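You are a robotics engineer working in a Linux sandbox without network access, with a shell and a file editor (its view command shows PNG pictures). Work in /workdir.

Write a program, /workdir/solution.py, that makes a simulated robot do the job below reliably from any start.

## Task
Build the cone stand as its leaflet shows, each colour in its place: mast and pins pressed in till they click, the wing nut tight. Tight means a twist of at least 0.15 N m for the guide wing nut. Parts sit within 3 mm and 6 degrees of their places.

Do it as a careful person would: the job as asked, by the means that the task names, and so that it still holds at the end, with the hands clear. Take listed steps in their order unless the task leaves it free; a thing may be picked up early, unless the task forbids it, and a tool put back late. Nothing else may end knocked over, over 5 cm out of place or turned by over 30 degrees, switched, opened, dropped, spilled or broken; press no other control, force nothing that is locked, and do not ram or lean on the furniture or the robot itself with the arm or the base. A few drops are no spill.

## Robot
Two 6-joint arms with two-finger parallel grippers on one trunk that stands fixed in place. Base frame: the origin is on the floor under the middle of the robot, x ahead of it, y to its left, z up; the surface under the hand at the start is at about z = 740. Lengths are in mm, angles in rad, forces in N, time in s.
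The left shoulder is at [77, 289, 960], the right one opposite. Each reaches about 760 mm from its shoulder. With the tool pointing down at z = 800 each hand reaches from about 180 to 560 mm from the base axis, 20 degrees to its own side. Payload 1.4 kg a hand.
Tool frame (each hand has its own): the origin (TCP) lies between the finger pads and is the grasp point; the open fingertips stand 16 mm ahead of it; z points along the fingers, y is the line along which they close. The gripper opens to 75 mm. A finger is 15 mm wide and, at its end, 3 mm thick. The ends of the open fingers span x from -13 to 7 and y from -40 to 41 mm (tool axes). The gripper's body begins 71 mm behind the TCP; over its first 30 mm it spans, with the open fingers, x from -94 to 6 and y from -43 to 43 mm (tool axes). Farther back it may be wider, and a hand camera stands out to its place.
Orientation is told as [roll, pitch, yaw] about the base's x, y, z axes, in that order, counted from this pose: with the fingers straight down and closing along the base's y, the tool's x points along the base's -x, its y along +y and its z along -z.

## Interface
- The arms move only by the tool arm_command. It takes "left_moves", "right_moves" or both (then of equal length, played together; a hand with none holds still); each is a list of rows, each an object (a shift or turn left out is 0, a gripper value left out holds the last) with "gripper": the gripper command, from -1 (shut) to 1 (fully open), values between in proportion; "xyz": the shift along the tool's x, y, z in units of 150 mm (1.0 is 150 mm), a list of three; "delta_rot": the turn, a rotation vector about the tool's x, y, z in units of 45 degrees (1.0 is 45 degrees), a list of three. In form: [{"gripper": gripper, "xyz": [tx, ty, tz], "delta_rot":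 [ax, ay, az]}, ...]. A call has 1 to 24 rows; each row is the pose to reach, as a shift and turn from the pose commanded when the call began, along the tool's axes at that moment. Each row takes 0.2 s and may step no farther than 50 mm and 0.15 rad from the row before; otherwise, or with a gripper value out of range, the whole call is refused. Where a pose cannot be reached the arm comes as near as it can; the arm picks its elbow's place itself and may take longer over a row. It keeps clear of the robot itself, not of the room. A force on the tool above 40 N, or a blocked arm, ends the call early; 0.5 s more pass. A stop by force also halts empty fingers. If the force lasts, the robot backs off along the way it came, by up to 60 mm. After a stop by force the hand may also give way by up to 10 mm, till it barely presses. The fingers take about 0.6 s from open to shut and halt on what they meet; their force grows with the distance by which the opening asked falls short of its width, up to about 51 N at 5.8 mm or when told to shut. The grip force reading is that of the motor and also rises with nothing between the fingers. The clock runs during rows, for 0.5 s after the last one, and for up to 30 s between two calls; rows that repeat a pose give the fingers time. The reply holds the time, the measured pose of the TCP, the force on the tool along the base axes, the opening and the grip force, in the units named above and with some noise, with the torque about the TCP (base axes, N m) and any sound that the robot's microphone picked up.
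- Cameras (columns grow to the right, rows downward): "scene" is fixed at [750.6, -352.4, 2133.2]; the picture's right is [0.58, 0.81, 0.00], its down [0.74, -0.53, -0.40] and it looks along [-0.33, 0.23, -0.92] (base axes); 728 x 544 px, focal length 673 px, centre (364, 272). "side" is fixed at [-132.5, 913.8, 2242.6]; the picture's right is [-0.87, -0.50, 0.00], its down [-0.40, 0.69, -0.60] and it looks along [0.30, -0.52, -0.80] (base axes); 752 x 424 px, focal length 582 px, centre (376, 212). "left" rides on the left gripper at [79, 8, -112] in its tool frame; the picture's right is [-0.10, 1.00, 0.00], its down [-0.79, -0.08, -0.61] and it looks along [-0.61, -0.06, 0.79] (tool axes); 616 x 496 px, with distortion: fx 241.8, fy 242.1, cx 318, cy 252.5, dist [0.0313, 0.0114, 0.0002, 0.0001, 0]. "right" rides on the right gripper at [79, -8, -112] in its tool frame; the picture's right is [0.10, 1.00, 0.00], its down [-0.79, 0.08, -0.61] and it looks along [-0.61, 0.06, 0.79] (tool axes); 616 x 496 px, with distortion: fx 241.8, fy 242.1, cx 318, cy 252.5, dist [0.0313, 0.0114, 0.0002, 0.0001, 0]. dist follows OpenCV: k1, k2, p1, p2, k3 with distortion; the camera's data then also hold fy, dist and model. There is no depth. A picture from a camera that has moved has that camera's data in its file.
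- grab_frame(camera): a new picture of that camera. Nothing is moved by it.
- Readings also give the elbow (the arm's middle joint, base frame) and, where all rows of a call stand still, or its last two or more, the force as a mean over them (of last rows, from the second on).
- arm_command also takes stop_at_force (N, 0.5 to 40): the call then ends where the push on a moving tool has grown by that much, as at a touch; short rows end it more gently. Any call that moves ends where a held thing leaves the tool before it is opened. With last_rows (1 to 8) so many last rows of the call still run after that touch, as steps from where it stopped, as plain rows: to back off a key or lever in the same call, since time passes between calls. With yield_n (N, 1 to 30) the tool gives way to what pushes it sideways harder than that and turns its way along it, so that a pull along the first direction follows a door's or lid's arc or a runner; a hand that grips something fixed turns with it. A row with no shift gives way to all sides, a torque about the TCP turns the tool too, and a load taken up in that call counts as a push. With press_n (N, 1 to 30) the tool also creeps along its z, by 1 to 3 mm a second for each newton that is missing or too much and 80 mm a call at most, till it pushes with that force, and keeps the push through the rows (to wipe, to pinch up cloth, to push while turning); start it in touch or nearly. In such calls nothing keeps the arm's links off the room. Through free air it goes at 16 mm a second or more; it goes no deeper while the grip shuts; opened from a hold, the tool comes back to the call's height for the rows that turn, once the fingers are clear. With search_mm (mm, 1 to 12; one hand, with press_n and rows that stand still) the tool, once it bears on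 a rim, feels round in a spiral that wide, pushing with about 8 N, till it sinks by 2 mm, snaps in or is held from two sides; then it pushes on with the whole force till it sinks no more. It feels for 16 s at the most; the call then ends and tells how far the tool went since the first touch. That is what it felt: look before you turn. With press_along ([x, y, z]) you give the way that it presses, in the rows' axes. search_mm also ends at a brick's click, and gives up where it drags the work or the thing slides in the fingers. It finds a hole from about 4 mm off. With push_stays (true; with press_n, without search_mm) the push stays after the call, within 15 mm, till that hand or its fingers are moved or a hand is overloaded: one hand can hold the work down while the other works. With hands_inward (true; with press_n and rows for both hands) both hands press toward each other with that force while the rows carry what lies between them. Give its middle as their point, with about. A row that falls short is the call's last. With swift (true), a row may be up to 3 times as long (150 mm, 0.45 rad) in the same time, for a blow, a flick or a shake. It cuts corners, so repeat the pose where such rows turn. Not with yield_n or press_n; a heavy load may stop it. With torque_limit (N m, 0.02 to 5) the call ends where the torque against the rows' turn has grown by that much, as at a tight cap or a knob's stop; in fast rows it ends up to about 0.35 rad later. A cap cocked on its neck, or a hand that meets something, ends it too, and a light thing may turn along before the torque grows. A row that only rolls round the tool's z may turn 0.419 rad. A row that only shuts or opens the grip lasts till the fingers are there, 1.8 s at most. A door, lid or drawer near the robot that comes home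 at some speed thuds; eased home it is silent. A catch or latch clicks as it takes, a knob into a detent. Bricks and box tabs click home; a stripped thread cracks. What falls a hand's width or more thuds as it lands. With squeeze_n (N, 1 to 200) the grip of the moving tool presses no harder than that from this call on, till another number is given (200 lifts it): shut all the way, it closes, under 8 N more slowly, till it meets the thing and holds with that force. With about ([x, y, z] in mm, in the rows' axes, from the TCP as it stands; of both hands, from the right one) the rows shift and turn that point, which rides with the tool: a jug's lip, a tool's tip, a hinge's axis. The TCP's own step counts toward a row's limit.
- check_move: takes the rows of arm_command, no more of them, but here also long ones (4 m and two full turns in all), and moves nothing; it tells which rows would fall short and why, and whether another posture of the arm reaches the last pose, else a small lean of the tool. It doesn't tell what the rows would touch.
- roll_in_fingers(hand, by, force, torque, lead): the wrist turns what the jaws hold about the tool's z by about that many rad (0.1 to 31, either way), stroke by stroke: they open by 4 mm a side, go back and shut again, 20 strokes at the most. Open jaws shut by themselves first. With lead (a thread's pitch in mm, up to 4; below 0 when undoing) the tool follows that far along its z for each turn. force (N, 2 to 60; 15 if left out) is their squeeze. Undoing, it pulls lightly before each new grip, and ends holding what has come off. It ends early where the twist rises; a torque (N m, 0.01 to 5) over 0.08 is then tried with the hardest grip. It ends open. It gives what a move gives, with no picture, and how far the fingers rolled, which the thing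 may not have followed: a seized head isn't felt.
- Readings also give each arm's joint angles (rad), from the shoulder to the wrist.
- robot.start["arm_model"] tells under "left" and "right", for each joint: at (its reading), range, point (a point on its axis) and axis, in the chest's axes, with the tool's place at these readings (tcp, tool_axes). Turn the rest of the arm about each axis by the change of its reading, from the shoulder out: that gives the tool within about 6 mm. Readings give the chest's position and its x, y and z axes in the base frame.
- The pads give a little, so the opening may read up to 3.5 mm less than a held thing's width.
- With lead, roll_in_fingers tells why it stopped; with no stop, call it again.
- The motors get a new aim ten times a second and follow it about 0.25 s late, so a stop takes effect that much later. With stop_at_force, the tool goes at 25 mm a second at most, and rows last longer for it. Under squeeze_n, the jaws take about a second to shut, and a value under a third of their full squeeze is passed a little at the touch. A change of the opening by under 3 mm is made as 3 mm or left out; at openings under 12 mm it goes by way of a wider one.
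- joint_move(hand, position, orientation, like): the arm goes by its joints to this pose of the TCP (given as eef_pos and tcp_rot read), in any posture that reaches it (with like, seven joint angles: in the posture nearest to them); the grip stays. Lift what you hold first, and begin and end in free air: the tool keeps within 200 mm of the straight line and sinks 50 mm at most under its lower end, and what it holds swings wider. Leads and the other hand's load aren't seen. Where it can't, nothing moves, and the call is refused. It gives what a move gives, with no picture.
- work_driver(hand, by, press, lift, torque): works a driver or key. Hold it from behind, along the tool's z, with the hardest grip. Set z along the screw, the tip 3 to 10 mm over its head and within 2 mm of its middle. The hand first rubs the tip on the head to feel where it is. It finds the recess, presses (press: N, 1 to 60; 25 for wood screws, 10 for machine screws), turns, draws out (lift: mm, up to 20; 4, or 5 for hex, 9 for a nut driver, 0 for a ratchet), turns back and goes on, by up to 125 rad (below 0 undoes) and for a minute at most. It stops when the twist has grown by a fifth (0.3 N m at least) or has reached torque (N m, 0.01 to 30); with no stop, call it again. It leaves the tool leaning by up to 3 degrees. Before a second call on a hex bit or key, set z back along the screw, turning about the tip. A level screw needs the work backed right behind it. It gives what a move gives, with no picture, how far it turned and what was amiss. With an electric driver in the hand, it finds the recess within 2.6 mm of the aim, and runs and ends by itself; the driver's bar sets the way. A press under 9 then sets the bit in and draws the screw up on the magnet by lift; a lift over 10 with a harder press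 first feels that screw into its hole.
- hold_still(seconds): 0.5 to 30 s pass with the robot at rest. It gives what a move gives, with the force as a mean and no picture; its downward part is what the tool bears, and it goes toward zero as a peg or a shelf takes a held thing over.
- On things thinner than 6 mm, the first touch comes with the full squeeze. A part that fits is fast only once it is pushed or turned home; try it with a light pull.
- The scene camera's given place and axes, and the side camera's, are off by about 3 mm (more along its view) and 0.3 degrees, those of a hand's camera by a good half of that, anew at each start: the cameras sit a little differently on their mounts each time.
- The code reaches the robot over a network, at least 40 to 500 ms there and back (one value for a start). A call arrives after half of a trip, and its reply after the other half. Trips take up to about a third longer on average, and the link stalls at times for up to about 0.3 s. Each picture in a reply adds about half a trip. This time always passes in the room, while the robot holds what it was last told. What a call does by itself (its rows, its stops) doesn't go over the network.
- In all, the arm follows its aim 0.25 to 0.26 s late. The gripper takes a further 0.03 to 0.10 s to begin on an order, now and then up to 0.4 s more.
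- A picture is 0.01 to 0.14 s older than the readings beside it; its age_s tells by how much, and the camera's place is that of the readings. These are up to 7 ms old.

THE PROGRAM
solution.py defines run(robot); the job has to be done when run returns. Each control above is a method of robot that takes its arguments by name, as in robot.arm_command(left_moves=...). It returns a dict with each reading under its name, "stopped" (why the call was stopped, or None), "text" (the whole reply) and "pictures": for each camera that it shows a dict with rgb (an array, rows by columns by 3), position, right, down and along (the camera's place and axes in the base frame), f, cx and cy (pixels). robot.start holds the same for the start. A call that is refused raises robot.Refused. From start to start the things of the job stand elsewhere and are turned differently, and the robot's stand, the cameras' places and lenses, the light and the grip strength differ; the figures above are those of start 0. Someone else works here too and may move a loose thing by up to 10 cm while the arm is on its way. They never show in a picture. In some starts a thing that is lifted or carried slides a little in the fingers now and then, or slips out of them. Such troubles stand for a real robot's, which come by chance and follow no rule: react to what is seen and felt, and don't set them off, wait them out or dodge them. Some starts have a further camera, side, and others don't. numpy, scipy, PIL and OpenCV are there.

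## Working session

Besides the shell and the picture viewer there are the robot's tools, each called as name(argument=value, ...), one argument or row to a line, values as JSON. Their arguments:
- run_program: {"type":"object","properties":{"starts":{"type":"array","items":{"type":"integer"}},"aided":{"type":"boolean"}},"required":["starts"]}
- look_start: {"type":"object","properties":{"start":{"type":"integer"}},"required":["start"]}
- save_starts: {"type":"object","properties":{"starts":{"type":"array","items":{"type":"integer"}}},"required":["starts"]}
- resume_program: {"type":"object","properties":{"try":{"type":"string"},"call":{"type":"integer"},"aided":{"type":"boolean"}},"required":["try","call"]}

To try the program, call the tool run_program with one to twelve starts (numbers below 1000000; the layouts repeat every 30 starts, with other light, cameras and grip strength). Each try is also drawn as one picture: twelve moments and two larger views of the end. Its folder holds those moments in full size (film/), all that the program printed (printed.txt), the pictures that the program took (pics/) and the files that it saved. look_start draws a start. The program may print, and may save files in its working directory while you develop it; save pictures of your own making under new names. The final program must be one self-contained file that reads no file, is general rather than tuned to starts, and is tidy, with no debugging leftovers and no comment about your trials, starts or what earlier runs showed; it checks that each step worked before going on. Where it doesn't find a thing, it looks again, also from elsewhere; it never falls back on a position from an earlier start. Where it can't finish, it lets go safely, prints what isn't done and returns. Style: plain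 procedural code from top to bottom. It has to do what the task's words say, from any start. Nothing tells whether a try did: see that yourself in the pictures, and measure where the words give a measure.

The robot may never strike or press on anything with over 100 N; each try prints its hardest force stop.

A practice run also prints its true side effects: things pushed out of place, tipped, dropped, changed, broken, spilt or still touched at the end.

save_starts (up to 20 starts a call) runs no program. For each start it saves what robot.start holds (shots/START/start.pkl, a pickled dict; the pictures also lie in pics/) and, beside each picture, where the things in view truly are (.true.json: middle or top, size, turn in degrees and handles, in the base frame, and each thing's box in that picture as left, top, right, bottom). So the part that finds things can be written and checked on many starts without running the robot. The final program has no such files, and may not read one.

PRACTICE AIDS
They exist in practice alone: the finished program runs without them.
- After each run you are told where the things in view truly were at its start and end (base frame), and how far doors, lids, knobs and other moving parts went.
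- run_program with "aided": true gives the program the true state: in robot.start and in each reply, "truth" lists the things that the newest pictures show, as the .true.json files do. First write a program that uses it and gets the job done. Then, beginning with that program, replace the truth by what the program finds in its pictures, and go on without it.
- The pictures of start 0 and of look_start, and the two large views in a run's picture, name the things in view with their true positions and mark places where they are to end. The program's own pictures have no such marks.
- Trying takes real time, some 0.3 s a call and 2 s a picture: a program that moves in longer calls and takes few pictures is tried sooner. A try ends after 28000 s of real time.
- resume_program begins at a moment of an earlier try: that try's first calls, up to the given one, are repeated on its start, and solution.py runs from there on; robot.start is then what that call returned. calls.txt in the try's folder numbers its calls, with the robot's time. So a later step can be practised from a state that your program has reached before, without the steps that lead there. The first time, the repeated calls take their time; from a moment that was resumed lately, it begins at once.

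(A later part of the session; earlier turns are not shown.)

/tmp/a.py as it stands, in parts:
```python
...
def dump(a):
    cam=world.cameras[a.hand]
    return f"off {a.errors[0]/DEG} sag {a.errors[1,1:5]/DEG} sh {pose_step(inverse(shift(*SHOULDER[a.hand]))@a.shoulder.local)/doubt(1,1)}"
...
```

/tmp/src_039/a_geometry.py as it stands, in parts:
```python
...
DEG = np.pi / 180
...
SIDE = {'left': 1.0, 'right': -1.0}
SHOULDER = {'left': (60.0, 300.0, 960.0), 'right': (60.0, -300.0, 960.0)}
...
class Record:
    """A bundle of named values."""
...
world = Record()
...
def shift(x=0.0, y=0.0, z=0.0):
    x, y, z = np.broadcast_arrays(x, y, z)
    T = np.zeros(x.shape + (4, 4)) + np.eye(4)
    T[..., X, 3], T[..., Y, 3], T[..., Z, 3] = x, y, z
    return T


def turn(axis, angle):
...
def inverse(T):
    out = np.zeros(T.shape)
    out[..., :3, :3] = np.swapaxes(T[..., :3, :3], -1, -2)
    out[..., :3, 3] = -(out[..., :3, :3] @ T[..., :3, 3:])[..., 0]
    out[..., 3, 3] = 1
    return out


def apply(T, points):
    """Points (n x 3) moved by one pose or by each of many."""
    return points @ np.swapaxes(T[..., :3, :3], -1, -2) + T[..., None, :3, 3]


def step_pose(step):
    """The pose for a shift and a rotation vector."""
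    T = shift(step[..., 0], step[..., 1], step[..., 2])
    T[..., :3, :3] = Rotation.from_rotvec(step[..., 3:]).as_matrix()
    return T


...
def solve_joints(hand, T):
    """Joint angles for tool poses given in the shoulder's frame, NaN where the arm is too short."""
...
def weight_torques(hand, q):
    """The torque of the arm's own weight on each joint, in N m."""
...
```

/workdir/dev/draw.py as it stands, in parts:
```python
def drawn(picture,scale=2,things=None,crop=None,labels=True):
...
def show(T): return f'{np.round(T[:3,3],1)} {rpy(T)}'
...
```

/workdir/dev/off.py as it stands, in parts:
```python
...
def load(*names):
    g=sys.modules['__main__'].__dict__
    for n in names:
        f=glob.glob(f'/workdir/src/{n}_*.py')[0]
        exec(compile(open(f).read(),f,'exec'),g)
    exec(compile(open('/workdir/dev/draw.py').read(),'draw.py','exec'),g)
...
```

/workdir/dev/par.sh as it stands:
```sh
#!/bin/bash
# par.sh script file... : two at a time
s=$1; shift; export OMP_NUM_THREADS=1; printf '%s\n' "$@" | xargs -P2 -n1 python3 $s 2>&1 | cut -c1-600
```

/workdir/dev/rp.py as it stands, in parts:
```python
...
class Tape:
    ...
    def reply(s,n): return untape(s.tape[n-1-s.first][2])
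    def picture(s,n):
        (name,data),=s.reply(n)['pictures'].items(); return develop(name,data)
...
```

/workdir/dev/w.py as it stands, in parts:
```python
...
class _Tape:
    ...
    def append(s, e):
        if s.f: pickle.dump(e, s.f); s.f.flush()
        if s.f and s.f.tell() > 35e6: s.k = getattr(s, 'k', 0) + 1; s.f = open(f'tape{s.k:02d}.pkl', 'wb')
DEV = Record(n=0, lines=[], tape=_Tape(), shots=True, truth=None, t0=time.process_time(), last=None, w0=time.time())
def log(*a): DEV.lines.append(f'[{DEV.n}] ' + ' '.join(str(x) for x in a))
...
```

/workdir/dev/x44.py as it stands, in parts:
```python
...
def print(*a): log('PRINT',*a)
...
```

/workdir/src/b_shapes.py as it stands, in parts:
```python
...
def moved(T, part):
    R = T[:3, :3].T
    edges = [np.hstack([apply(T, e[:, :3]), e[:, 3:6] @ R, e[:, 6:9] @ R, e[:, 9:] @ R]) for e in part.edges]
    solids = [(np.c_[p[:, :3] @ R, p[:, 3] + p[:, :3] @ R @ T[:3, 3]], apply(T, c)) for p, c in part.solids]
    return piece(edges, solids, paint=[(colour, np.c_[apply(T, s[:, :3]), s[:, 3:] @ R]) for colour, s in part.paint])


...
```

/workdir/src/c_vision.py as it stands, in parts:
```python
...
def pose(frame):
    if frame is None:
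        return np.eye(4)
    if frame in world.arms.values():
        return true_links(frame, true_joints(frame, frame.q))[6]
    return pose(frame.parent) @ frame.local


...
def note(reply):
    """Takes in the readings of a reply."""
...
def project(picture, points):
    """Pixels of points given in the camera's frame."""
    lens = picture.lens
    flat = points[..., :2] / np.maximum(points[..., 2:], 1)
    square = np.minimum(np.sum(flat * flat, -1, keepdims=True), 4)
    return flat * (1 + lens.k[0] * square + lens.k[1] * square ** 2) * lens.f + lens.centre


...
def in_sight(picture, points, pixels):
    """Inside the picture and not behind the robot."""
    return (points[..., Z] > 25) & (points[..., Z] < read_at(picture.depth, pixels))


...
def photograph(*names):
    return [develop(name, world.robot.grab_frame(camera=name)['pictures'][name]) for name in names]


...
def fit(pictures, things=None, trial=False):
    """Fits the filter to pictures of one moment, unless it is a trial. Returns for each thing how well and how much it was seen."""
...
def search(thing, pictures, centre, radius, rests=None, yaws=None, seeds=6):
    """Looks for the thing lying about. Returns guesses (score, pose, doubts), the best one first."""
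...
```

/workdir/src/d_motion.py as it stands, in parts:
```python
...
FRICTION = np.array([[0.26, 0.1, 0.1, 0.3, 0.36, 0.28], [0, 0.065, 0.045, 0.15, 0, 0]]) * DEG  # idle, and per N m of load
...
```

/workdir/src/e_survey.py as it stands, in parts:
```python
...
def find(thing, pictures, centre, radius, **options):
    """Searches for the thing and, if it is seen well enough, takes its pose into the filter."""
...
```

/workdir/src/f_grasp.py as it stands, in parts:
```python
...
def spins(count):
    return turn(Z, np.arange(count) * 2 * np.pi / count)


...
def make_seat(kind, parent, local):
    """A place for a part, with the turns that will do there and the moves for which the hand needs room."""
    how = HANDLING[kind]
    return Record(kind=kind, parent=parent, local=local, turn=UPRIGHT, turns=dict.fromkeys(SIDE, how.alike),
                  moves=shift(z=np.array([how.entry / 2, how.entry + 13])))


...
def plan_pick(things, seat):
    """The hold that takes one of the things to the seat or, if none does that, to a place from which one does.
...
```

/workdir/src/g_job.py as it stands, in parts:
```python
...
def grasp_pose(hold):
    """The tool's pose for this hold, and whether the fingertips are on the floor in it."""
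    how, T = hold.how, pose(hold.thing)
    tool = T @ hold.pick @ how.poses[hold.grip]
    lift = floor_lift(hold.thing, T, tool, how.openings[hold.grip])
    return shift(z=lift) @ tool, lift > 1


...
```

View /tmp/c.png

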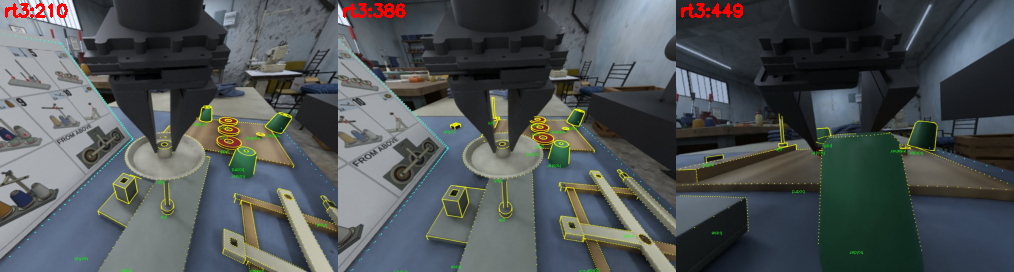

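```bash
cd /workdir && awk -F'[][]' '($2>=435 && $2<=452) || ($2>=474 && $2<=479)' runs/044_start3/log.txt | grep -v "CHECKP\|TROUB\| off " | sed 's/  */ /g; s/F \[.*M \[[^]]*\]//' | cut -c1-150; cat > dev/fr.py <<'EOF'
import sys; sys.path.insert(0,'/workdir/dev'); import rp
def readq(rep,hand):
    T=shift(*np.subtract(rep[hand+'_eef_pos'],SHOULDER[hand])); T[:3,:3]=Rotation.from_euler('xyz',rep[hand+'_tcp_rot']).as_matrix()@turn(Y,np.pi)[:3,:3]
    return solve_joints(hand,T),T
def calls(run):
    t=Tape(run); out={h:[] for h in SIDE}; cmd={h:readq(t.start,h)[1] for h in SIDE}; q={h:readq(t.start,h)[0] for h in SIDE}; seg=dict.fromkeys(SIDE,0)
    for n,(name,k,rep) in enumerate(t.tape,1):
        if name!='arm_command' or isinstance(rep,str): continue
        h='left' if 'left_moves' in k else 'right'; rows=k[h+'_moves']
        Ts=cmd[h]@step_pose(np.array([np.r_[150*np.array(r['xyz']),np.pi/4*np.array(r['delta_rot'])] for r in rows]))
        c=solve_joints(h,np.concatenate([cmd[h][None],Ts])); q1,T1=readq(rep,h)
        bad=bool(rep['stopped']) or 'out of reach' in rep['text']
        out[h].append(Record(n=n,c=c,q0=q[h],q1=q1,seg=seg[h],bad=bad,w=rep[h+'_width'],f=rep[h+'_finger_force']))
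        q[h]=q1; cmd[h]=T1 if rep['stopped'] else Ts[-1]; seg[h]+=bad
    return out
if __name__=='__main__':
  for run in sys.argv[1:]:
    o=calls(run); pickle.dump({h:[c.__dict__ for c in v] for h,v in o.items()},open('/tmp/fr_'+run.split('/')[-1]+'.pkl','wb'))
    for h,cs in o.items():
        res=[]
        for j in range(6):
            A,b=[],[]
            for c in cs:
                if c.seg or c.bad or len(c.c)<5 or np.isnan(c.c).any() or np.isnan(c.q1).any(): continue
                d=c.c[-1,j]-c.c[-4,j]
                if abs(d)>0.7*DEG and abs(c.q1-c.q0).max()>8*DEG and (c.q1-c.q0)[j]*np.sign(d)>2*DEG:
                    nominal=(FRICTION[0]+FRICTION[1]*abs(weight_torques(h,c.q1)))[j]
                    A.append([np.sign(d)*nominal,DEG]); b.append(c.c[-1,j]-c.q1[j])
            x=np.linalg.lstsq(np.array(A),np.array(b),rcond=None)[0] if len(b)>5 else [np.nan]*2
            res.append('%.2f%+.2f(%.2f)'%(*x,np.std(np.array(A)@x-b)/DEG if len(b)>5 else 0))
        print(run.split('/')[-1],h[0],len(b),*res)
EOF
dev/par.sh dev/fr.py $PWD/runs/044_start* $PWD/runs/043_start*
```

```text
[435] l 19 t 805.4 [306.5, -279.0, 803.0]  w 67.1 0.0
[436] fit left pad:0.80/31
[436] moved [-0. 0.1 0.1] [ 0. -0. -0.1] [0.17 0.32 0.2 0.39 0.32 0.71]
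[437] l 4 t 807.5 [308.7, -296.2, 780.7]  w 67.1 0.0
[438] fit left pad:0.87/23
[438] moved [-0.1 0.1 0.2] [ 0. -0. -0.1] [0.15 0.28 0.18 0.38 0.31 0.71]
[439] l 3 t 809.5 [308.6, -305.3, 773.7]  w 67.1 0.0
[440] l 2 t 810.7 [309.9, -307.3, 771.1]  w 67.1 0.1
[441] l 2 t 811.9 [311.1, -306.5, 771.8]  w 67.1 0.2
[442] l 2 t 813.1 [311.3, -306.6, 772.2]  w 67.1 0.0
[443] l 2 t 814.3 [311.0, -306.7, 772.3]  w 67.1 0.1
[444] l 2 t 815.6 [311.2, -308.9, 777.2]  w 67.1 0.0
[445] l 2 t 816.8 [310.6, -309.5, 776.9]  w 67.1 0.0
[446] l 1 t 818.3 [310.7, -309.7, 777.2]  w 57.3 0.1
[447] l 1 {'squeeze_n': 30} t 819.8 [312.0, -309.6, 776.9]  w 49.9 0.0 stopped in row 1 (left hand): the held thing left the tool; the commanded pose 
[448] l 5 t 821.6 [312.5, -308.3, 789.5]  w 50.3 1.1
[449] load -0.17 [-22. 0. -4.] [0. 0. 0.]
[449] home pad -0.38 gain 0.09 [-6.32 -0.05 -5. 0.19 -6.32 0.56]
[449] fit left pad:0.48/33
[449] in hand [-1.8 -0.1 -5.1] [ 0.9 -4.8 -1.2] [1.87 0.38 0.51 0.86 1.37 1.15]
[449] PRINT pad: no good grip on the pad
[449] PRINT pad: no good grip on the pad
[449] PRINT pad: no good grip on the pad
[449] PRINT pad: no good grip on the pad
[449] PRINT pad: no good grip on the pad
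[449] PRINT pad: no good grip on the pad
[449] PRINT pad: no good grip on the pad
[449] PRINT pad: no good grip on the pad
[449] RESULT pad False 16
[450] l 4 t 851.0 [312.0, -308.7, 789.1]  w 50.3 1.7
[451] l 1 t 852.1 [311.6, -308.5, 788.7]  w 63.2 0.0
[452] l 7 t 854.4 [303.2, -279.2, 815.9]  w 63.2 0.0
[452] STEP pad
[474] l 2 t 905.2 [309.8, -309.1, 774.1]  w 67.5 0.0
[475] l 1 t 906.4 [309.8, -309.1, 773.1]  w 57.3 0.0
[476] l 1 {'squeeze_n': 30} t 908.3 [310.0, -309.5, 774.1]  w 50.3 2.7 stopped in row 1 (left hand): the held thing left the tool; the commanded pose 
[477] l 5 t 910.0 [310.3, -308.7, 785.0]  w 50.3 3.0
[478] load -0.18 [-1.7 -0. 0.2] [ 0. 12. -0.]
[478] home pad 0.12 gain 0.40 [-6.08 -0.03 -1.94 -0.58 9.66 1.48]
[478] fit left pad:0.60/35
[478] in hand [-5.5 -0. -1.4] [-0.7 11.2 3.1] [1.85 0.38 0.58 0.54 1.46 1.16]
[478] PRINT pad: no good grip on the pad
[478] PRINT pad: no good grip on the pad
[478] PRINT pad: no good grip on the pad
[478] PRINT pad: no good grip on the pad
[478] PRINT pad: no good grip on the pad
[478] PRINT pad: no good grip on the pad
[478] PRINT pad: no good grip on the pad
[478] RESULT pad False 26
[479] l 4 t 940.1 [310.1, -307.9, 782.8]  w 50.3 2.9
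044_start23 l 89 1.17-0.43(0.44) 1.05-0.43(0.46) 1.03+0.52(0.82) 1.35-0.36(0.62) 1.18-0.01(0.43) 1.21-0.37(0.44)
044_start23 r 27 0.84-0.09(0.22) 1.01-0.02(0.25) 1.65-0.05(0.44) 1.24-0.05(0.33) 0.96-0.02(0.18) 1.49-0.10(0.17)
044_start11 l 74 1.08+0.07(0.24) 1.19-0.05(0.27) 1.90-0.16(0.35) 0.91-0.01(0.26) 1.10+0.09(0.17) 1.29+0.04(0.18)
044_start11 r 79 1.35-0.07(0.22) 1.10-0.20(0.33) 1.81+0.09(0.60) 1.11-0.06(0.35) 1.03-0.05(0.26) 1.68-0.05(0.23)
044_start26 l 52 0.88-0.35(0.51) 1.19-0.08(0.38) 1.56-0.18(0.81) 1.07-0.05(0.58) 0.77-0.07(0.26) 1.37-0.02(0.25)
044_start26 r 27 0.87-0.11(0.25) 1.15-0.05(0.34) 1.57-0.01(0.42) 0.77+0.02(0.39) 1.34+0.05(0.14) 1.45-0.06(0.21)
044_start28 l 76 1.65-0.52(0.51) 1.54-0.38(0.49) 2.52-0.18(1.09) 0.86-0.45(0.64) 0.55-0.27(0.50) 1.27+0.22(0.30)
044_start28 r 31 1.15-0.10(0.21) 1.14-0.06(0.26) 1.90-0.09(0.40) 1.13-0.08(0.41) 1.18+0.00(0.20) 1.42-0.08(0.21)
044_start3 l 26 1.45-0.09(0.39) 1.12+0.06(0.26) 2.02-0.31(0.57) 1.10+0.02(0.42) 0.69-0.26(0.27) 1.51-0.11(0.25)
044_start3 r 82 2.25-0.30(0.71) 1.00-0.45(0.51) 1.47-0.09(0.85) 0.96+0.32(1.15) 1.32-0.20(0.40) 1.50+0.66(0.93)
044_start9 l 25 1.04+0.03(0.26) 1.23-0.14(0.35) 1.92+0.05(0.66) 1.08-0.20(0.46) 1.42+0.02(0.21) 1.18+0.06(0.17)
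044_start9 r 15 0.71+0.06(0.25) 1.47-0.02(0.49) 1.94-0.02(0.36) 1.18+0.04(0.37) 1.14-0.02(0.14) 1.14-0.02(0.30)
043_start17 l 9 1.54-0.26(0.34) 1.26-0.34(0.25) 1.55+0.26(0.38) 1.45-0.16(0.45) 0.81-0.08(0.29) 1.98-0.00(0.26)
043_start17 r 6 1.10-0.13(0.23) 1.04-0.11(0.51) 2.30-0.20(0.53) 1.77+0.05(0.31) 1.31-0.02(0.10) 1.03-0.06(0.13)
043_start18 l 5 1.14+0.06(0.17) 1.67-0.19(0.18) 1.50-0.23(0.40) nan+nan(0.00) nan+nan(0.00) nan+nan(0.00)
043_start18 r 5 1.09-0.03(0.11) 1.21-0.24(0.38) 2.01+0.18(0.87) 1.50-0.05(0.50) nan+nan(0.00) nan+nan(0.00)
043_start20 l 17 1.41+0.11(0.26) 1.05-0.21(0.37) 1.26-0.18(0.52) 1.29+0.11(0.45) 1.18+0.06(0.27) 1.52-0.24(0.21)
043_start20 r 5 0.85-0.19(0.15) 1.34-0.09(0.37) 2.32-0.38(0.43) nan+nan(0.00) nan+nan(0.00) nan+nan(0.00)
```

```bash
cd /workdir && grep -c "held thing left" runs/044*/log.txt runs/043*/log.txt | tr '\n' ' '; cat > dev/fr2.py <<'EOF'
import sys,glob; sys.path.insert(0,'/workdir/dev'); import rp
for f in sorted(glob.glob('/tmp/fr_*.pkl')):
    for h,cs in pickle.load(open(f,'rb')).items():
        R=[[] for _ in range(6)]; last=[None]*6
        for c in cs:
            c=Record(**c); moved=c.q1-c.q0
            if c.bad or np.isnan(c.c).any() or np.isnan(moved).any() or abs(moved).max()>12*DEG: last=[None]*6; continue
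            lead=c.c[-1]-c.q1; nom=FRICTION[0]+FRICTION[1]*abs(weight_torques(h,c.q1))
            for j in range(6):
                s=np.sign(moved[j])
                if abs(moved[j])>0.2*DEG and s*(c.c[-1,j]-(c.c[1:,j].max() if s>0 else c.c[1:,j].min()))>-0.05*DEG:
                    if last[j] and last[j][0]==-s and c.n-last[j][2]<6: R[j].append(s*(lead[j]-last[j][1])/2/nom[j])
                    last[j]=(s,lead[j],c.n)
        print(f[8:-4],h[0],*['%.2f(%.2f,%d)'%(np.median(r),np.subtract(*np.percentile(r,[75,25]))/1.35,len(r)) if len(r)>3 else '-' for r in R])
EOF
OMP_NUM_THREADS=1 python3 dev/fr2.py
```

```text
runs/044_start11/log.txt:4 runs/044_start23/log.txt:1 runs/044_start26/log.txt:1 runs/044_start28/log.txt:3 runs/044_start3/log.txt:2 runs/044_start9/log.txt:3 runs/043_start17/log.txt:1 runs/043_start18/log.txt:1 runs/043_start20/log.txt:1 043_start17 l 0.42(0.20,6) 0.99(0.12,8) - 0.61(0.36,4) 0.47(0.28,16) -
043_start17 r 0.28(0.34,14) 1.03(0.26,29) 0.69(0.67,25) 0.69(0.59,46) 0.55(0.16,17) 0.59(0.33,29)
043_start18 l 0.66(0.38,10) 0.98(0.11,7) 1.88(0.84,6) 0.94(0.75,16) 0.79(0.02,4) 0.79(0.27,7)
043_start18 r - - - 0.30(0.27,5) 0.50(0.32,4) 0.64(0.07,4)
043_start20 l - 1.12(0.16,5) 0.57(0.13,4) 1.01(0.92,12) - -
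043_start20 r 0.51(0.27,8) 1.05(0.17,11) 1.44(1.04,13) 0.79(0.56,16) - 0.50(0.22,6)
044_start11 l 0.72(0.24,21) 1.23(0.24,25) 1.40(0.62,27) 0.87(0.69,52) 0.51(0.42,46) 0.48(0.50,37)
044_start11 r 0.76(0.26,9) 1.04(0.15,8) 1.02(0.76,10) 0.54(0.69,13) 0.84(0.16,7) -
044_start23 l 0.74(0.34,18) 1.06(0.08,16) 0.98(0.46,18) 0.50(0.50,28) 0.72(0.21,11) 0.68(0.28,7)
044_start23 r 0.70(0.27,4) 1.17(0.21,14) 1.22(1.07,16) 0.82(0.55,15) 0.62(0.25,10) 0.62(0.24,5)
044_start26 l - 1.08(0.22,4) - - - -
044_start26 r 0.66(0.18,11) 1.09(0.18,19) 1.03(1.03,22) 0.72(0.63,32) 0.63(0.20,11) 0.70(0.35,12)
044_start28 l 0.68(0.74,5) 1.16(0.19,14) 1.03(0.81,12) 0.92(0.49,18) 0.66(0.63,13) 0.43(0.34,12)
044_start28 r 1.04(0.39,6) 1.14(0.21,26) 1.02(1.08,20) 0.95(0.73,39) 1.15(0.42,13) 0.86(0.26,22)
044_start3 l 0.88(0.18,14) 1.04(0.15,40) 0.97(0.62,47) 0.96(0.79,99) 0.61(0.24,43) 0.72(0.22,20)
044_start3 r 1.09(0.28,5) 0.97(0.07,10) 0.90(0.83,7) 0.81(0.66,15) 0.72(0.07,6) 0.63(0.24,4)
044_start9 l 0.85(0.20,13) 1.13(0.37,20) 1.02(0.77,25) 0.68(0.60,34) 0.80(0.23,7) 0.89(0.42,11)
044_start9 r 0.66(0.36,24) 1.01(0.35,34) 1.23(0.78,29) 1.05(0.99,61) 0.58(0.55,43) 0.59(0.46,28)
```

```bash
cd /workdir && dev/par.sh dev/fr.py $PWD/runs/039_start* >/dev/null; cat > dev/fr3.py <<'EOF'
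import sys,glob; sys.path.insert(0,'/workdir/dev'); import rp
R=[[] for _ in range(6)]
for f in sorted(glob.glob('/tmp/fr_*.pkl')):
    L=open('/workdir/runs/'+f[8:-4]+'/log.txt').read(); free={int(n)+1 for n in re.findall(r'\[(\d+)\]       off',L)}
    for h,cs in pickle.load(open(f,'rb')).items():
        last=[None]*6
        for c in cs:
            c=Record(**c); moved=c.q1-c.q0
            if c.bad or c.n not in free or np.isnan(c.c).any() or np.isnan(moved).any() or abs(moved).max()>12*DEG: last=[None]*6; continue
            lead=c.c[-1]-c.q1; tq=weight_torques(h,c.q1); nom=FRICTION[0]+FRICTION[1]*abs(tq)
            for j in range(6):
                s=np.sign(moved[j])
                if abs(moved[j])>0.2*DEG and s*(c.c[-1,j]-(c.c[1:,j].max() if s>0 else c.c[1:,j].min()))>-0.05*DEG:
                    if last[j] and c.n-last[j][2]<6: R[j].append([last[j][0]==-s,s*(lead[j]-last[j][1])/2/DEG,nom[j]/DEG,abs(tq[j]),abs(moved[j])/DEG,last[j][3]/DEG,c.q1[2],c.f>0.5,s*moved[j-1]/DEG,s*moved[(j+1)%6]/DEG])
                    last[j]=(s,lead[j],c.n,abs(moved[j]))
img=np.full((600,1200,3),255,np.uint8)
for j in range(6):
    r=np.array(R[j]); rev=r[r[:,0]>0]; same=r[r[:,0]==0]
    A=np.c_[np.ones(len(rev)),rev[:,3:]]; x=np.linalg.lstsq(A,rev[:,1],rcond=None)[0]
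    print(j,len(rev),'f %.2f sd %.2f nom %.2f'%(rev[:,1].mean(),(rev[:,1]-rev[:,2]).std(),rev[:,2].mean()),x.round(2),'res %.2f'%np.std(A@x-rev[:,1]),'| same',len(same),'%.2f %.2f'%(2*same[:,1].mean(),2*same[:,1].std()))
    print('    ',np.histogram(rev[:,1],np.arange(-0.5,1.6,0.15))[0])
EOF
OMP_NUM_THREADS=1 python3 dev/fr3.py
```

```text
0 233 f 0.18 sd 0.08 nom 0.26 [ 0.13  0.    0.12  0.11 -0.02  0.   -0.02 -0.  ] res 0.08 | same 96 -0.15 0.12
     [  0   0   1  38 137  57   0   0   0   0   0   0   0   0]
1 145 f 0.78 sd 0.16 nom 0.78 [-0.26  0.08 -0.06  0.01  0.11  0.08  0.02  0.01] res 0.15 | same 410 -0.11 0.24
     [ 0  0  0  1  0  2 11 41 32 41 13  3  1  0]
2 194 f 0.23 sd 0.30 nom 0.35 [-1.32  0.2  -0.19  0.03  0.33 -0.01 -0.08 -0.12] res 0.26 | same 659 -0.19 0.39
     [ 3 10 14 14 40 57 33 14  2  3  0  0  0  0]
3 418 f 0.25 sd 0.21 nom 0.43 [ 0.06  0.13  0.04  0.01  0.03  0.03  0.12 -0.  ] res 0.20 | same 744 -0.17 0.39
     [  4   5  25  52  93 141  73  18   5   1   0   0   0   0]
4 306 f 0.23 sd 0.11 nom 0.36 [ 0.35 -0.03 -0.31  0.13 -0.02 -0.01  0.01 -0.07] res 0.09 | same 103 -0.21 0.17
     [  0   0   3  36 127 123  17   0   0   0   0   0   0   0]
5 202 f 0.18 sd 0.11 nom 0.28 [ 0.28 20.36 -0.07 -0.02 -0.05 -0.    0.02 -0.02] res 0.10 | same 93 -0.25 0.24
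     [  0   4   5  18 128  44   3   0   0   0   0   0   0   0]
```

```bash
cd /workdir && grep -c "held thing left" runs/039*/log.txt | cut -d: -f2 | tr '\n' ' '; echo; grep -h -B1 -A1 "held thing left" runs/044*/log.txt runs/043*/log.txt | grep -v "^--" | sed 's/ t [0-9.]* \[.*M \[[^]]*\]//; s/stopped in row.*tool;.*/LEFT/; s/  */ /g' | cut -c1-60 | paste - - - | head -20; for r in runs/039*; do awk '/PLAN pad/{p=1} p&&/squeeze_n/{match($0,/ w [0-9.]* [0-9.]*/); a=substr($0,RSTART,RLENGTH) ($0~/left the tool/?"L":""); getline; match($0,/ w [0-9.]* [0-9.]*/); printf "%s,%s;",a,substr($0,RSTART+2,RLENGTH-2); p=0}' $r/log.txt; done; echo; for r in runs/04[34]*; do awk '/PLAN pad/{p=1} p&&/squeeze_n/{match($0,/ w [0-9.]* [0-9.]*/); a=substr($0,RSTART,RLENGTH) ($0~/left the tool/?"L":""); getline; match($0,/ w [0-9.]* [0-9.]*/); printf "%s,%s;",a,substr($0,RSTART+2,RLENGTH-2); p=0}' $r/log.txt; done
```

```text
3 5 0 6 4 13 4 4 10 0 0 3 
[401] r 1 {'squeeze_n': 30} w 50.5 1.4	[402] r 4 w 50.7 1.4 LEFT	[403] fit right whit:0.48/10 pad:0.72/57
[436] l 1 w 56.7 0.2	[437] l 1 {'squeeze_n': 30} w 50.3 3.3 LEFT	[438] l 5 w 50.3 2.8
[556] l 3 w 32.3 16.1	[557] l 5 w 20.3 0.3 LEFT	[557] sink [-3.98 3.03 1.04]
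[668] off [-0.1 -0.8 0.8] [ 0.1 -0.3 0. ]	[669] l 1 {'squeeze_n': 12} w 25.8 15.3 LEFT	[670] l 5 w 25.8 15.2
[289] r 1 w 56.8 0.1	[290] r 1 {'squeeze_n': 30} w 50.5 1.4 LEFT	[291] r 5 w 50.5 1.4
[251] r 1 w 57.1 0.0	[252] r 1 {'squeeze_n': 30} w 50.1 2.9 LEFT	[253] r 4 w 50.1 2.8
[231] r 1 w 57.2 0.1	[232] r 1 {'squeeze_n': 30} w 48.2 2.3 LEFT	[233] r 5 w 50.0 1.8
[274] r 1 w 57.2 0.0	[275] r 1 {'squeeze_n': 30} w 50.4 2.5 LEFT	[276] r 5 w 50.4 2.2
[792] STOP [441.2 243. 740. ] [ 0. 0. 30.]	[793] l 15 w 0.0 45.7 LEFT	[793] PRINT guide: the guide has left the fingers
[446] l 1 w 57.3 0.1	[447] l 1 {'squeeze_n': 30} w 49.9 0.0 LEFT	[448] l 5 w 50.3 1.1
[475] l 1 w 57.3 0.0	[476] l 1 {'squeeze_n': 30} w 50.3 2.7 LEFT	[477] l 5 w 50.3 3.0
[278] l 1 w 56.5 0.1	[279] l 1 {'squeeze_n': 30} w 49.0 4.7 LEFT	[280] l 4 w 49.0 4.3
[313] r 1 w 57.5 0.1	[314] r 1 {'squeeze_n': 30} w 49.5 3.4 LEFT	[315] r 4 w 49.5 3.9
[375] r 1 w 56.5 0.1	[376] r 1 {'squeeze_n': 30} w 49.0 4.7 LEFT	[377] r 18 w 49.0 3.5
[118] r 1 w 57.5 0.1	[119] r 1 {'squeeze_n': 30} w 49.4 2.3 LEFT	[120] r 4 w 49.4 2.2
[93] l 1 w 57.4 0.0	[94] l 1 {'squeeze_n': 30} w 50.3 2.6 LEFT	[95] l 4 w 50.3 2.4
[90] r 1 w 57.3 0.1	[91] r 1 {'squeeze_n': 30} w 50.2 3.0 LEFT	[92] r 5 w 50.2 3.1
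 w 50.2 2.7L, 50.2 2.8; w 50.4 2.2, 50.4 1.7; w 49.8 4.3L, 49.8 3.3; w 50.7 1.6L, 50.4 1.6; w 49.8 3.4L, 50.7 1.9; w 50.1 3.5L, 50.1 3.4; w 49.6 2.4L, 49.7 2.7; w 43.0 12.7L, 67.4 0.0; w 49.4 2.6L, 49.6 2.2; w 49.9 2.6L, 49.9 2.8; w 49.6 2.8L, 49.6 2.9; w 49.9 1.4, 49.8 1.6; w 49.8 1.7, 49.8 1.9; w 50.9 3.4L, 50.7 2.6; w 50.2 0.1L, 50.5 2.6; w 50.7 3.1L, 50.7 2.7; w 50.7 0.4L, 50.5 0.1; w 49.2 3.4L, 49.2 3.3; w 49.6 3.1L, 49.6 2.8; w 50.5 2.3L, 50.5 2.2; w 50.4 1.2L, 50.5 2.5; w 49.6 2.3L, 49.6 2.9; w 49.0 2.3L, 49.0 2.4; w 50.7 2.1, 50.7 2.0; w 50.5 1.3L, 50.5 1.6; w 49.6 1.9L, 49.6 1.6; w 50.8 2.0, 50.8 1.9; w 49.6 2.2L, 49.6 2.6; w 49.7 2.7L, 49.7 3.4; w 50.0 1.7L, 50.8 3.1; w 50.8 0.3L, 50.4 0.0;
 w 49.4 2.3L, 49.4 2.2; w 50.3 2.6L, 50.3 2.4; w 50.2 3.0L, 50.2 3.1; w 50.5 1.4, 50.7 1.4; w 50.3 3.3L, 50.3 2.8; w 50.7 2.0, 50.7 1.5; w 50.5 1.4L, 50.5 1.4; w 49.6 2.1, 49.6 2.9; w 50.1 2.9L, 50.1 2.8; w 48.2 2.3L, 50.0 1.8; w 50.4 2.5L, 50.4 2.2; w 49.9 0.0L, 50.3 1.1; w 50.3 2.7L, 50.3 3.0; w 49.0 4.7L, 49.0 4.3; w 49.5 3.4L, 49.5 3.9; w 49.0 4.7L, 49.0 3.5;
```

```bash
cd /workdir && cat > dev/tru.py <<'EOF'
"""tru.py run a b : changes of truth between calls"""
import sys; sys.path.insert(0,'/workdir/dev'); import rp
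t=Tape('/workdir/runs/'+sys.argv[1]); a,b=map(int,sys.argv[2:4]); pat=sys.argv[4] if len(sys.argv)>4 else ''
seen=[]
for n,(name,k,rep) in enumerate([(0,0,t.start)]+t.tape):
    if n>b or isinstance(rep,str): continue
    T=rep.get('truth') or []; T=T['things'] if isinstance(T,dict) else T
    for x in T:
        key=(x['name'],np.r_[x['centre'],x['tilt']])
        if not any(s[0]==key[0] and abs(s[1]-key[1]).max()<2.5 for s in seen):
            seen.append(key)
            if n>=a and pat in x['name']: print(n,x['name'],key[1].astype(int),end='; ')
print()
EOF
python3 dev/tru.py 044_start11 5 250; awk -F'[][]' '$2>=17 && $2<=250' runs/044_start11/log.txt | grep "fit.*nut\|home nut\|TROUB\|HUNT\|stopped\|heard\|RELOC" | sed 's/  */ /g; s/F \[.*M \[[^]]*\]//' | cut -c1-130
```

```text
111 topstitch cone [551 414 798   0]; 115 topstitch cone [462 409 765  96]; 
[18] HUNT nut
[33] fit right nut:0.58/81
[35] home nut 0.22 gain 0.19 [ 0.63 -1.17 -1.47 -5.3 1.68 -4.05]
[35] fit right nut:0.45/72
[37] fit right nut:0.55/93
[39] home nut 0.20 gain 0.12 [ 1.11 -1.7 0.16 -13.07 5.88 -0.61]
[39] fit right nut:0.10/103
[42] fit right nut:0.55/29
[44] home nut 0.34 gain 0.23 [ -0.63 -0.58 0.01 -24. 1.63 2.69]
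[44] fit right nut:0.74/10
[49] fit right nut:0.42/66
[51] home nut 0.42 gain 0.15 [ 0.39 0.71 -0.09 -1.89 7.38 -2.38]
[51] fit right nut:0.43/113
[53] fit right nut:0.45/73
[55] home nut 0.44 gain 0.31 [ -0.62 -1.1 -0.46 -17.89 -6.66 -0.62]
[55] fit right nut:0.56/124
[63] fit left nut:0.42/84
[67] home nut 0.24 gain 0.20 [ 0.15 0.38 -1.69 15.65 3.8 11.69]
[67] fit right nut:0.38/45
[71] fit right nut:0.45/117
[73] home nut 0.45 gain 0.19 [-0.13 -0.4 1.33 10.99 4.51 -4.04]
[73] fit right nut:0.43/97
[83] fit left nut:0.54/12
[85] home nut 0.37 gain 0.06 [-0.33 0.6 0.97 -9.75 2.63 0.17]
[85] fit left nut:0.50/17
[87] fit left nut:0.50/64
[89] home nut 0.31 gain 0.14 [ 0.24 1.47 -2.42 6.19 -4.14 -6.43]
[89] fit left nut:0.45/65
[93] fit left nut:0.45/112
[95] home nut 0.36 gain 0.14 [-0.55 0.37 -1.14 -4.15 -7.89 -9.7 ]
[95] fit left nut:0.37/114
[97] fit left nut:0.78/13
[100] home nut 0.39 gain 0.21 [ 3.02 -0.97 -0.55 3.77 -13.33 -4.56]
[100] fit left nut:0.35/63
[102] fit left nut:0.51/102
[104] home nut 0.48 gain 0.20 [-0.75 -0.62 0.08 15.98 1. 8.4 ]
[104] fit left nut:0.36/94
[108] fit left nut:0.45/95
[112] fit left nut:0.57/94
[114] home nut 0.22 gain 0.18 [-0.73 1.22 -0.47 -9.19 9.47 6.23]
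[114] fit left nut:0.07/116
[119] fit left nut:0.51/43
[120] TROUBLE no nut is to be seen 
[121] HUNT blue
[127] HUNT nut
[139] fit right nut:0.42/84
[141] home nut 0.22 gain 0.13 [ 1.41 -0.36 0.1 -5.7 3.02 -12.33]
[141] fit right nut:0.16/88
[146] fit right nut:0.53/32
[148] home nut 0.37 gain 0.24 [ 0.94 0.17 -0.54 -26.83 -10.54 4.23]
[148] fit right nut:0.63/35
[148] TROUBLE no way to take the nut to its place 
[149] HUNT nut
[159] fit right nut:0.59/48
[161] home nut 0.40 gain 0.14 [ 0.1 1.02 -0.06 -13.5 11.5 -7.72]
[161] fit right nut:0.44/55
[161] HUNT nut
[173] fit right nut:0.44/63
[175] home nut 0.31 gain 0.20 [ -0.69 0.36 -0.23 -13.67 -12.9 -13.71]
[175] fit right nut:0.50/40
[179] fit left nut:0.66/14
[183] home nut 0.29 gain 0.32 [ -0.31 -2.54 1.66 -32.02 6.8 2.47]
[183] fit right nut:0.42/44
[192] fit right nut:0.55/82
[194] home nut 0.22 gain 0.14 [ 1.23 0.1 -1.34 -17.03 12.97 0.71]
[194] fit right nut:0.11/66
[198] fit left nut:0.42/75
[202] home nut 0.25 gain 0.04 [ 1.53 -0.33 0.31 -1.92 5.09 1.43]
[202] fit right nut:0.10/130
[205] fit right nut:0.43/69
[207] home nut 0.39 gain 0.22 [ -0.34 -0.49 0.03 -17.76 5.56 13.49]
[207] fit right nut:0.14/75
[209] fit right nut:0.44/108
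[211] home nut 0.24 gain 0.18 [-0.39 -0.03 0.82 11.6 14.41 3.77]
[211] fit right nut:0.02/105
[215] fit left nut:0.66/24
[217] home nut 0.39 gain 0.12 [ 0.87 -0.91 -0.48 -0.73 -10.65 7.34]
[217] fit left nut:0.63/32
[222] fit right nut:0.44/112
[224] home nut 0.27 gain 0.22 [ 0.13 -3.06 0.01 -9.75 -27. 4.93]
[224] fit right nut:0.01/102
[232] fit right nut:0.62/74
[234] home nut 0.28 gain 0.30 [ 1.12 1.18 0.24 11.93 6.07 -4.95]
[234] fit right nut:0.45/44
[240] fit right nut:0.40/76
[242] home nut 0.40 gain 0.25 [ -0.44 -0.55 -1.53 -14.97 0.32 10.62]
[242] fit right nut:0.29/97
[245] fit left nut:0.64/18
[248] home nut 0.16 gain 0.22 [ 2.39 -1.69 2.44 -0.23 -18.35 -3.97]
[248] fit left nut:0.12/93
```

```bash
cd /workdir && cat > /tmp/t7.py <<'EOF'
import sys; sys.path.insert(0,'/workdir/dev'); import rp
run='/workdir/runs/044_start11'; t=ck(run+'/ck_0017.bin'); DEV.shots=False
for n in range(19,62):
    name,k,rep=t.tape[n-1]
    if name=='grab_frame' and k['camera']!='scene':
        note(t.reply(n-1)); p=t.picture(n); c=apply(inverse(p.pose),np.array([[212,-358,748.]])); px=project(p,c)
        print(n,p.name,p.pose[:3,3].round(),px.round(),in_sight(p,c,px),int(np.linalg.norm(c)))
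EOF
OMP_NUM_THREADS=1 python3 /tmp/t7.py
```

```text
25 right [ 468. -128.  890.] [[ 45196. -95124.]] [False] 371
28 right [ 233. -241.  894.] [[-218. -408.]] [False] 188
31 right [437. -70. 919.] [[ 5897. -4416.]] [False] 403
33 right [ 402. -102.  937.] [[1088. -829.]] [False] 370
35 right [ 339. -191.  865.] [[ 46438. -51066.]] [False] 240
37 right [ 397. -305.  933.] [[ 779. -102.]] [False] 266
39 right [ 316. -305.  841.] [[ 31756. -29681.]] [False] 149
42 right [ 540. -109.  938.] [[-205.  230.]] [False] 453
44 right [457. -81. 923.] [[-78303. -86806.]] [False] 409
46 right [ 270. -112.  934.] [[-127. -783.]] [False] 314
49 right [ 540. -261.  937.] [[-484.  -51.]] [False] 390
51 right [ 538. -308.  885.] [[-56570. -75272.]] [False] 357
53 right [ 275. -284.  936.] [[192.  19.]] [ True] 211
55 right [ 159. -367.  905.] [[306.  91.]] [ True] 166
59 left [379.   8. 935.] [[ -55871. -126502.]] [False] 443
61 left [435.  -9. 896.] [[-98061. -72677.]] [False] 439
```

```bash
cd /workdir && python3 - <<'EOF'
import cv2,numpy as np
a=[cv2.imread(f'/workdir/runs/044_start11/o{n:04d}_right.jpg') for n in (53,55)]
cv2.imwrite('/tmp/c.png',np.hstack([x[:560,60:800] for x in a]))
EOF
```

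```text
(no output)
```

View /tmp/c.png

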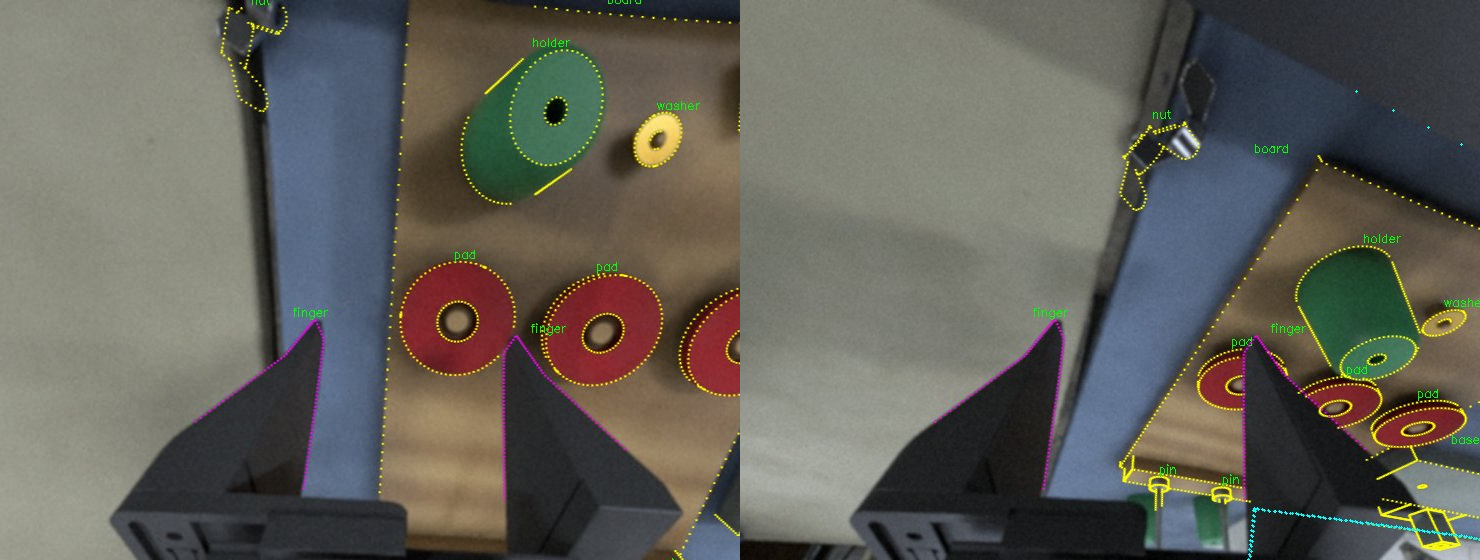

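```bash
cd /workdir && cat > /tmp/t8.py <<'EOF'
import sys; sys.path.insert(0,'/workdir/dev'); import rp
run='/workdir/runs/044_start11'; t=ck(run+'/ck_0017.bin'); DEV.shots=False
nut=[x for x in world.things if x.kind=='nut'][0]
for n in range(19,56):
    name,k,rep=t.tape[n-1]
    if name=='grab_frame' and k['camera']!='scene':
        note(t.reply(n-1)); p=t.picture(n); fit([p])
g=search(nut,[p],np.array([225,-365.]),30,seeds=10)
for s,T,_ in g[:4]: print('%.2f'%s,show(T))
print(find(nut,[p],(225,-365),30,seeds=10),show(pose(nut)),fit([p],[nut],trial=True)[nut])
DEV.keep=1; fit([p],[nut]); cv2.imwrite('/tmp/c.png',drawn(p,3)[100:480,700:1150])
seat=make_seat('nut',world.base,shift(75,0,240)); seat.turns = dict.fromkeys(SIDE, spins(36)); seat.moves = [shift(z=8), shift(z=21), turn(Z, -20 * DEG) @ shift(z=5), turn(Z, -40 * DEG) @ shift(z=5)]
h=plan_pick([nut],seat); print(h.arm.hand,h.grip,h.cost,show(grasp_pose(h)[0]))
EOF
OMP_NUM_THREADS=1 python3 /tmp/t8.py
```

```text
0.55 [ 206.4 -338.3  747. ] [ 90.   8. -24.]
0.52 [ 208.5 -356.9  758.4] [180.    0.   24.5]
0.51 [ 210.1 -357.1  758.4] [180.   0.   7.]
0.50 [ 215.  -366.9  746.8] [  90.   -16.  -177.1]
True [ 206.1 -338.2  746.6] [ 89.4   6.  -22.5] (np.float64(0.6802980862976455), np.float64(125.0196012384859))
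right 63 5.775299819569897 [ 211.4 -344.9  758.4] [-178.9  -25.6  157. ]
```

View /tmp/c.png

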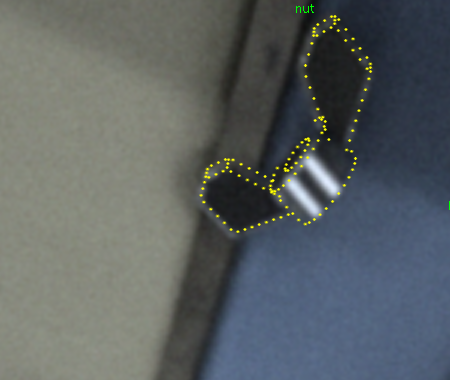

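```bash
cd /workdir && cat > dev/lg.sh <<'EOF'
#!/bin/bash
# lg.sh run a b [exclude]
awk -F'[][]' -v a=$2 -v b=$3 '$2>=a && $2<=b' /workdir/runs/$1/log.txt | grep -v "CHECKP\|PRINT${4:+\\|$4}" | sed 's/  */ /g; s/ t [0-9.]* / /; s/ M \[[^]]*\]//; s/\[[^][]* [^][]* [^][]* [^][]* [^][]* [^][]*\]$//' | cut -c1-${W:-130}
EOF
chmod +x dev/lg.sh; dev/lg.sh 044_start9 880 897; python3 dev/tru.py 044_start9 860 975 washer;  dev/lg.sh 044_start11 915 932; python3 dev/tru.py 044_start11 875 1030 washer
```

```text
[880] l 16 [238.7, 14.0, 1117.7] F [-0.7, -0.6, 0.0] w 32.0 0.0
[881] l 15 [328.3, -229.3, 789.4] F [-5.4, 5.3, 0.1] w 32.0 0.1
[882] fit left wash:0.82/36
[882] moved [0.2 0.2 0.2] [ 0.3 -0. -0.4] 
[883] l 4 [317.9, -254.4, 774.9] F [-5.8, 6.8, 1.3] w 32.0 0.0
[884] fit left wash:0.80/39
[884] moved [0.2 0.3 0.3] [ 0.3 0.6 -0.4] 
[885] l 3 [314.7, -264.8, 769.0] F [-5.3, 6.9, 0.5] w 32.0 0.1
[885] off [ 1.53 -1.32 4.89]
[886] l 3 [315.2, -264.4, 766.4] F [-4.5, 6.7, 0.9] w 32.0 0.0
[886] off [ 2.06 -0.9 2.24]
[887] l 2 [315.8, -266.6, 767.4] F [-4.6, 6.5, 0.4] w 32.0 0.1
[887] off [ 2.73 -3.01 3.18]
[888] l 3 [315.6, -269.6, 771.6] F [4.8, -5.2, -2.4] w 32.0 0.1
[888] off [ 2.3 -5.81 7.02]
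[889] l 3 [319.7, -270.3, 777.8] F [3.0, -4.8, -1.4] w 32.0 0.1
[889] off [ 4.34 -7.55 13.39]
[890] l 5 [320.3, -270.2, 780.6] F [3.5, -5.3, -1.6] w 32.0 0.0
[890] off [ 4.64 -7.34 16.22]
[891] l 5 [315.4, -263.1, 763.9] F [-3.1, 5.3, 1.8] w 32.0 0.1
[891] off [ 0.49 -0.26 -0.52]
[892] l 2 [319.1, -268.4, 771.0] F [-1.4, 0.3, -1.7] w 32.0 0.0
[892] off [-7.3 5.6 -1.4] [-0.6 -0.5 0.7]
[893] l 1 {'squeeze_n': 7} [321.0, -271.6, 778.2] F [3.5, -4.1, -0.9] w 0.0 32.4
[894] l 1 [320.4, -271.9, 777.5] F [0.4, -0.7, 0.1] w 32.0 0.1
[895] l 7 [338.8, -248.7, 817.7] F [4.7, -7.7, -1.1] w 32.0 0.1
[896] l 21 [460.4, -23.8, 1086.2] F [1.5, -0.9, 0.0] w 32.0 0.1
[897] l 20 [298.8, 388.5, 1132.2] F [0.1, 0.4, 0.3] w 32.0 0.0
[897] TROUBLE the washer was missed by the fingers 
862 brass washer [ 284 -286  773    0]; 864 brass washer [ 304 -280  801    2]; 865 brass washer [ 304 -278  749    0]; 924 brass washer [ 307 -281  764    0]; 926 brass washer [ 430 -158  990    6]; 927 brass washer [ 531   25 1005    0]; 929 brass washer [536  22 999   1]; 932 brass washer [534  22 989   0]; 935 brass washer [535  21 994   1]; 936 brass washer [537  20 989   0]; 944 brass washer [535  24 989   3]; 950 brass washer [531  25 989   2]; 953 brass washer [534  24 988   7]; 954 brass washer [534  24 988  10]; 964 brass washer [534  24 988  15]; 968 brass washer [534  24 986  45]; 
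[915] fit left wash:0.72/32
[915] moved [-0.5 -0.2 0. ] [-0.2 0.6 0.1] 
[916] l 4 [327.6, -146.7, 780.5] F [-3.3, 4.3, 0.8] w 32.1 0.0
[917] fit left pin:0.08/10 wash:0.73/30
[917] moved [-0.4 -0.2 0.1] [-0.5 0.7 0.2] 
[918] l 3 [328.1, -155.7, 773.4] F [-2.4, 6.6, 1.9] w 32.1 0.1
[918] off [3.96 1.82 3.61]
[919] l 3 [327.7, -156.2, 773.5] F [-1.5, 6.7, 1.8] w 31.9 0.1
[919] off [3.59 1.35 3.67]
[920] l 3 [327.4, -156.3, 773.3] F [2.5, -0.7, 5.0] w 31.8 0.2
[920] off [3.14 1.68 2.88]
[921] l 2 [327.2, -156.3, 773.1] F [1.9, 0.9, 6.3] w 31.8 0.0
[921] off [2.94 1.68 2.68]
[922] l 2 [327.3, -156.4, 773.0] F [2.0, -2.2, 7.3] w 31.8 0.0
[922] off [3.01 1.57 2.58]
[923] l 2 [327.2, -156.4, 772.8] F [1.7, 1.3, 7.1] w 31.8 0.0
[923] off [2.72 1.43 2.45]
[924] l 2 [327.1, -156.4, 772.8] F [0.8, 2.7, 7.4] w 31.8 0.0
[924] off [2.95 1.2 2.79]
[925] l 2 [327.3, -156.6, 772.7] F [-0.9, 5.2, 6.6] w 31.8 0.0
[925] off [2.96 1.23 2.72]
[926] l 2 [327.4, -156.6, 772.7] F [-0.9, 5.8, 7.1] w 31.8 0.0
[927] l 3 [327.3, -156.6, 772.6] F [0.1, 3.7, 8.6] w 31.8 0.0
[927] off [-1.7 3.2 -2.2] [-0.3 0. -0.3]
[928] l 1 {'squeeze_n': 7} [326.7, -164.5, 769.9] F [-0.9, 2.0, 5.5] w 0.0 21.8
[929] l 1 [327.8, -163.5, 768.2] F [-1.3, 2.0, 4.8] w 31.9 0.1
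[930] l 7 [318.2, -144.5, 789.7] F [1.2, -3.3, -1.6] w 32.1 0.1
[931] l 16 [208.9, 49.1, 1137.8] F [0.7, -2.1, 1.5] w 32.1 0.0
[932] l 16 [305.6, 391.9, 1138.7] F [0.5, -0.4, -1.0] w 32.1 0.0
[932] TROUBLE the washer was missed by the fingers 
878 brass washer [ 234 -185  772    0]; 880 brass washer [ 327 -160  853    5]; 881 brass washer [ 327 -160  749    0]; 929 brass washer [ 325 -165  749    0]; 960 brass washer [ 322 -167  749    0]; 961 brass washer [ 336 -162  749    0]; 993 brass washer [ 337 -165  749    2]; 994 brass washer [ 337 -165  763    2]; 996 brass washer [ 457  -38 1001    5]; 997 brass washer [ 472   83 1004    3]; 999 brass washer [473  81 997   3]; 1001 brass washer [473  81 994   3]; 1003 brass washer [473  80 989   3]; 1020 brass washer [470  81 985   2]; 1021 brass washer [472  81 981   5]; 
```

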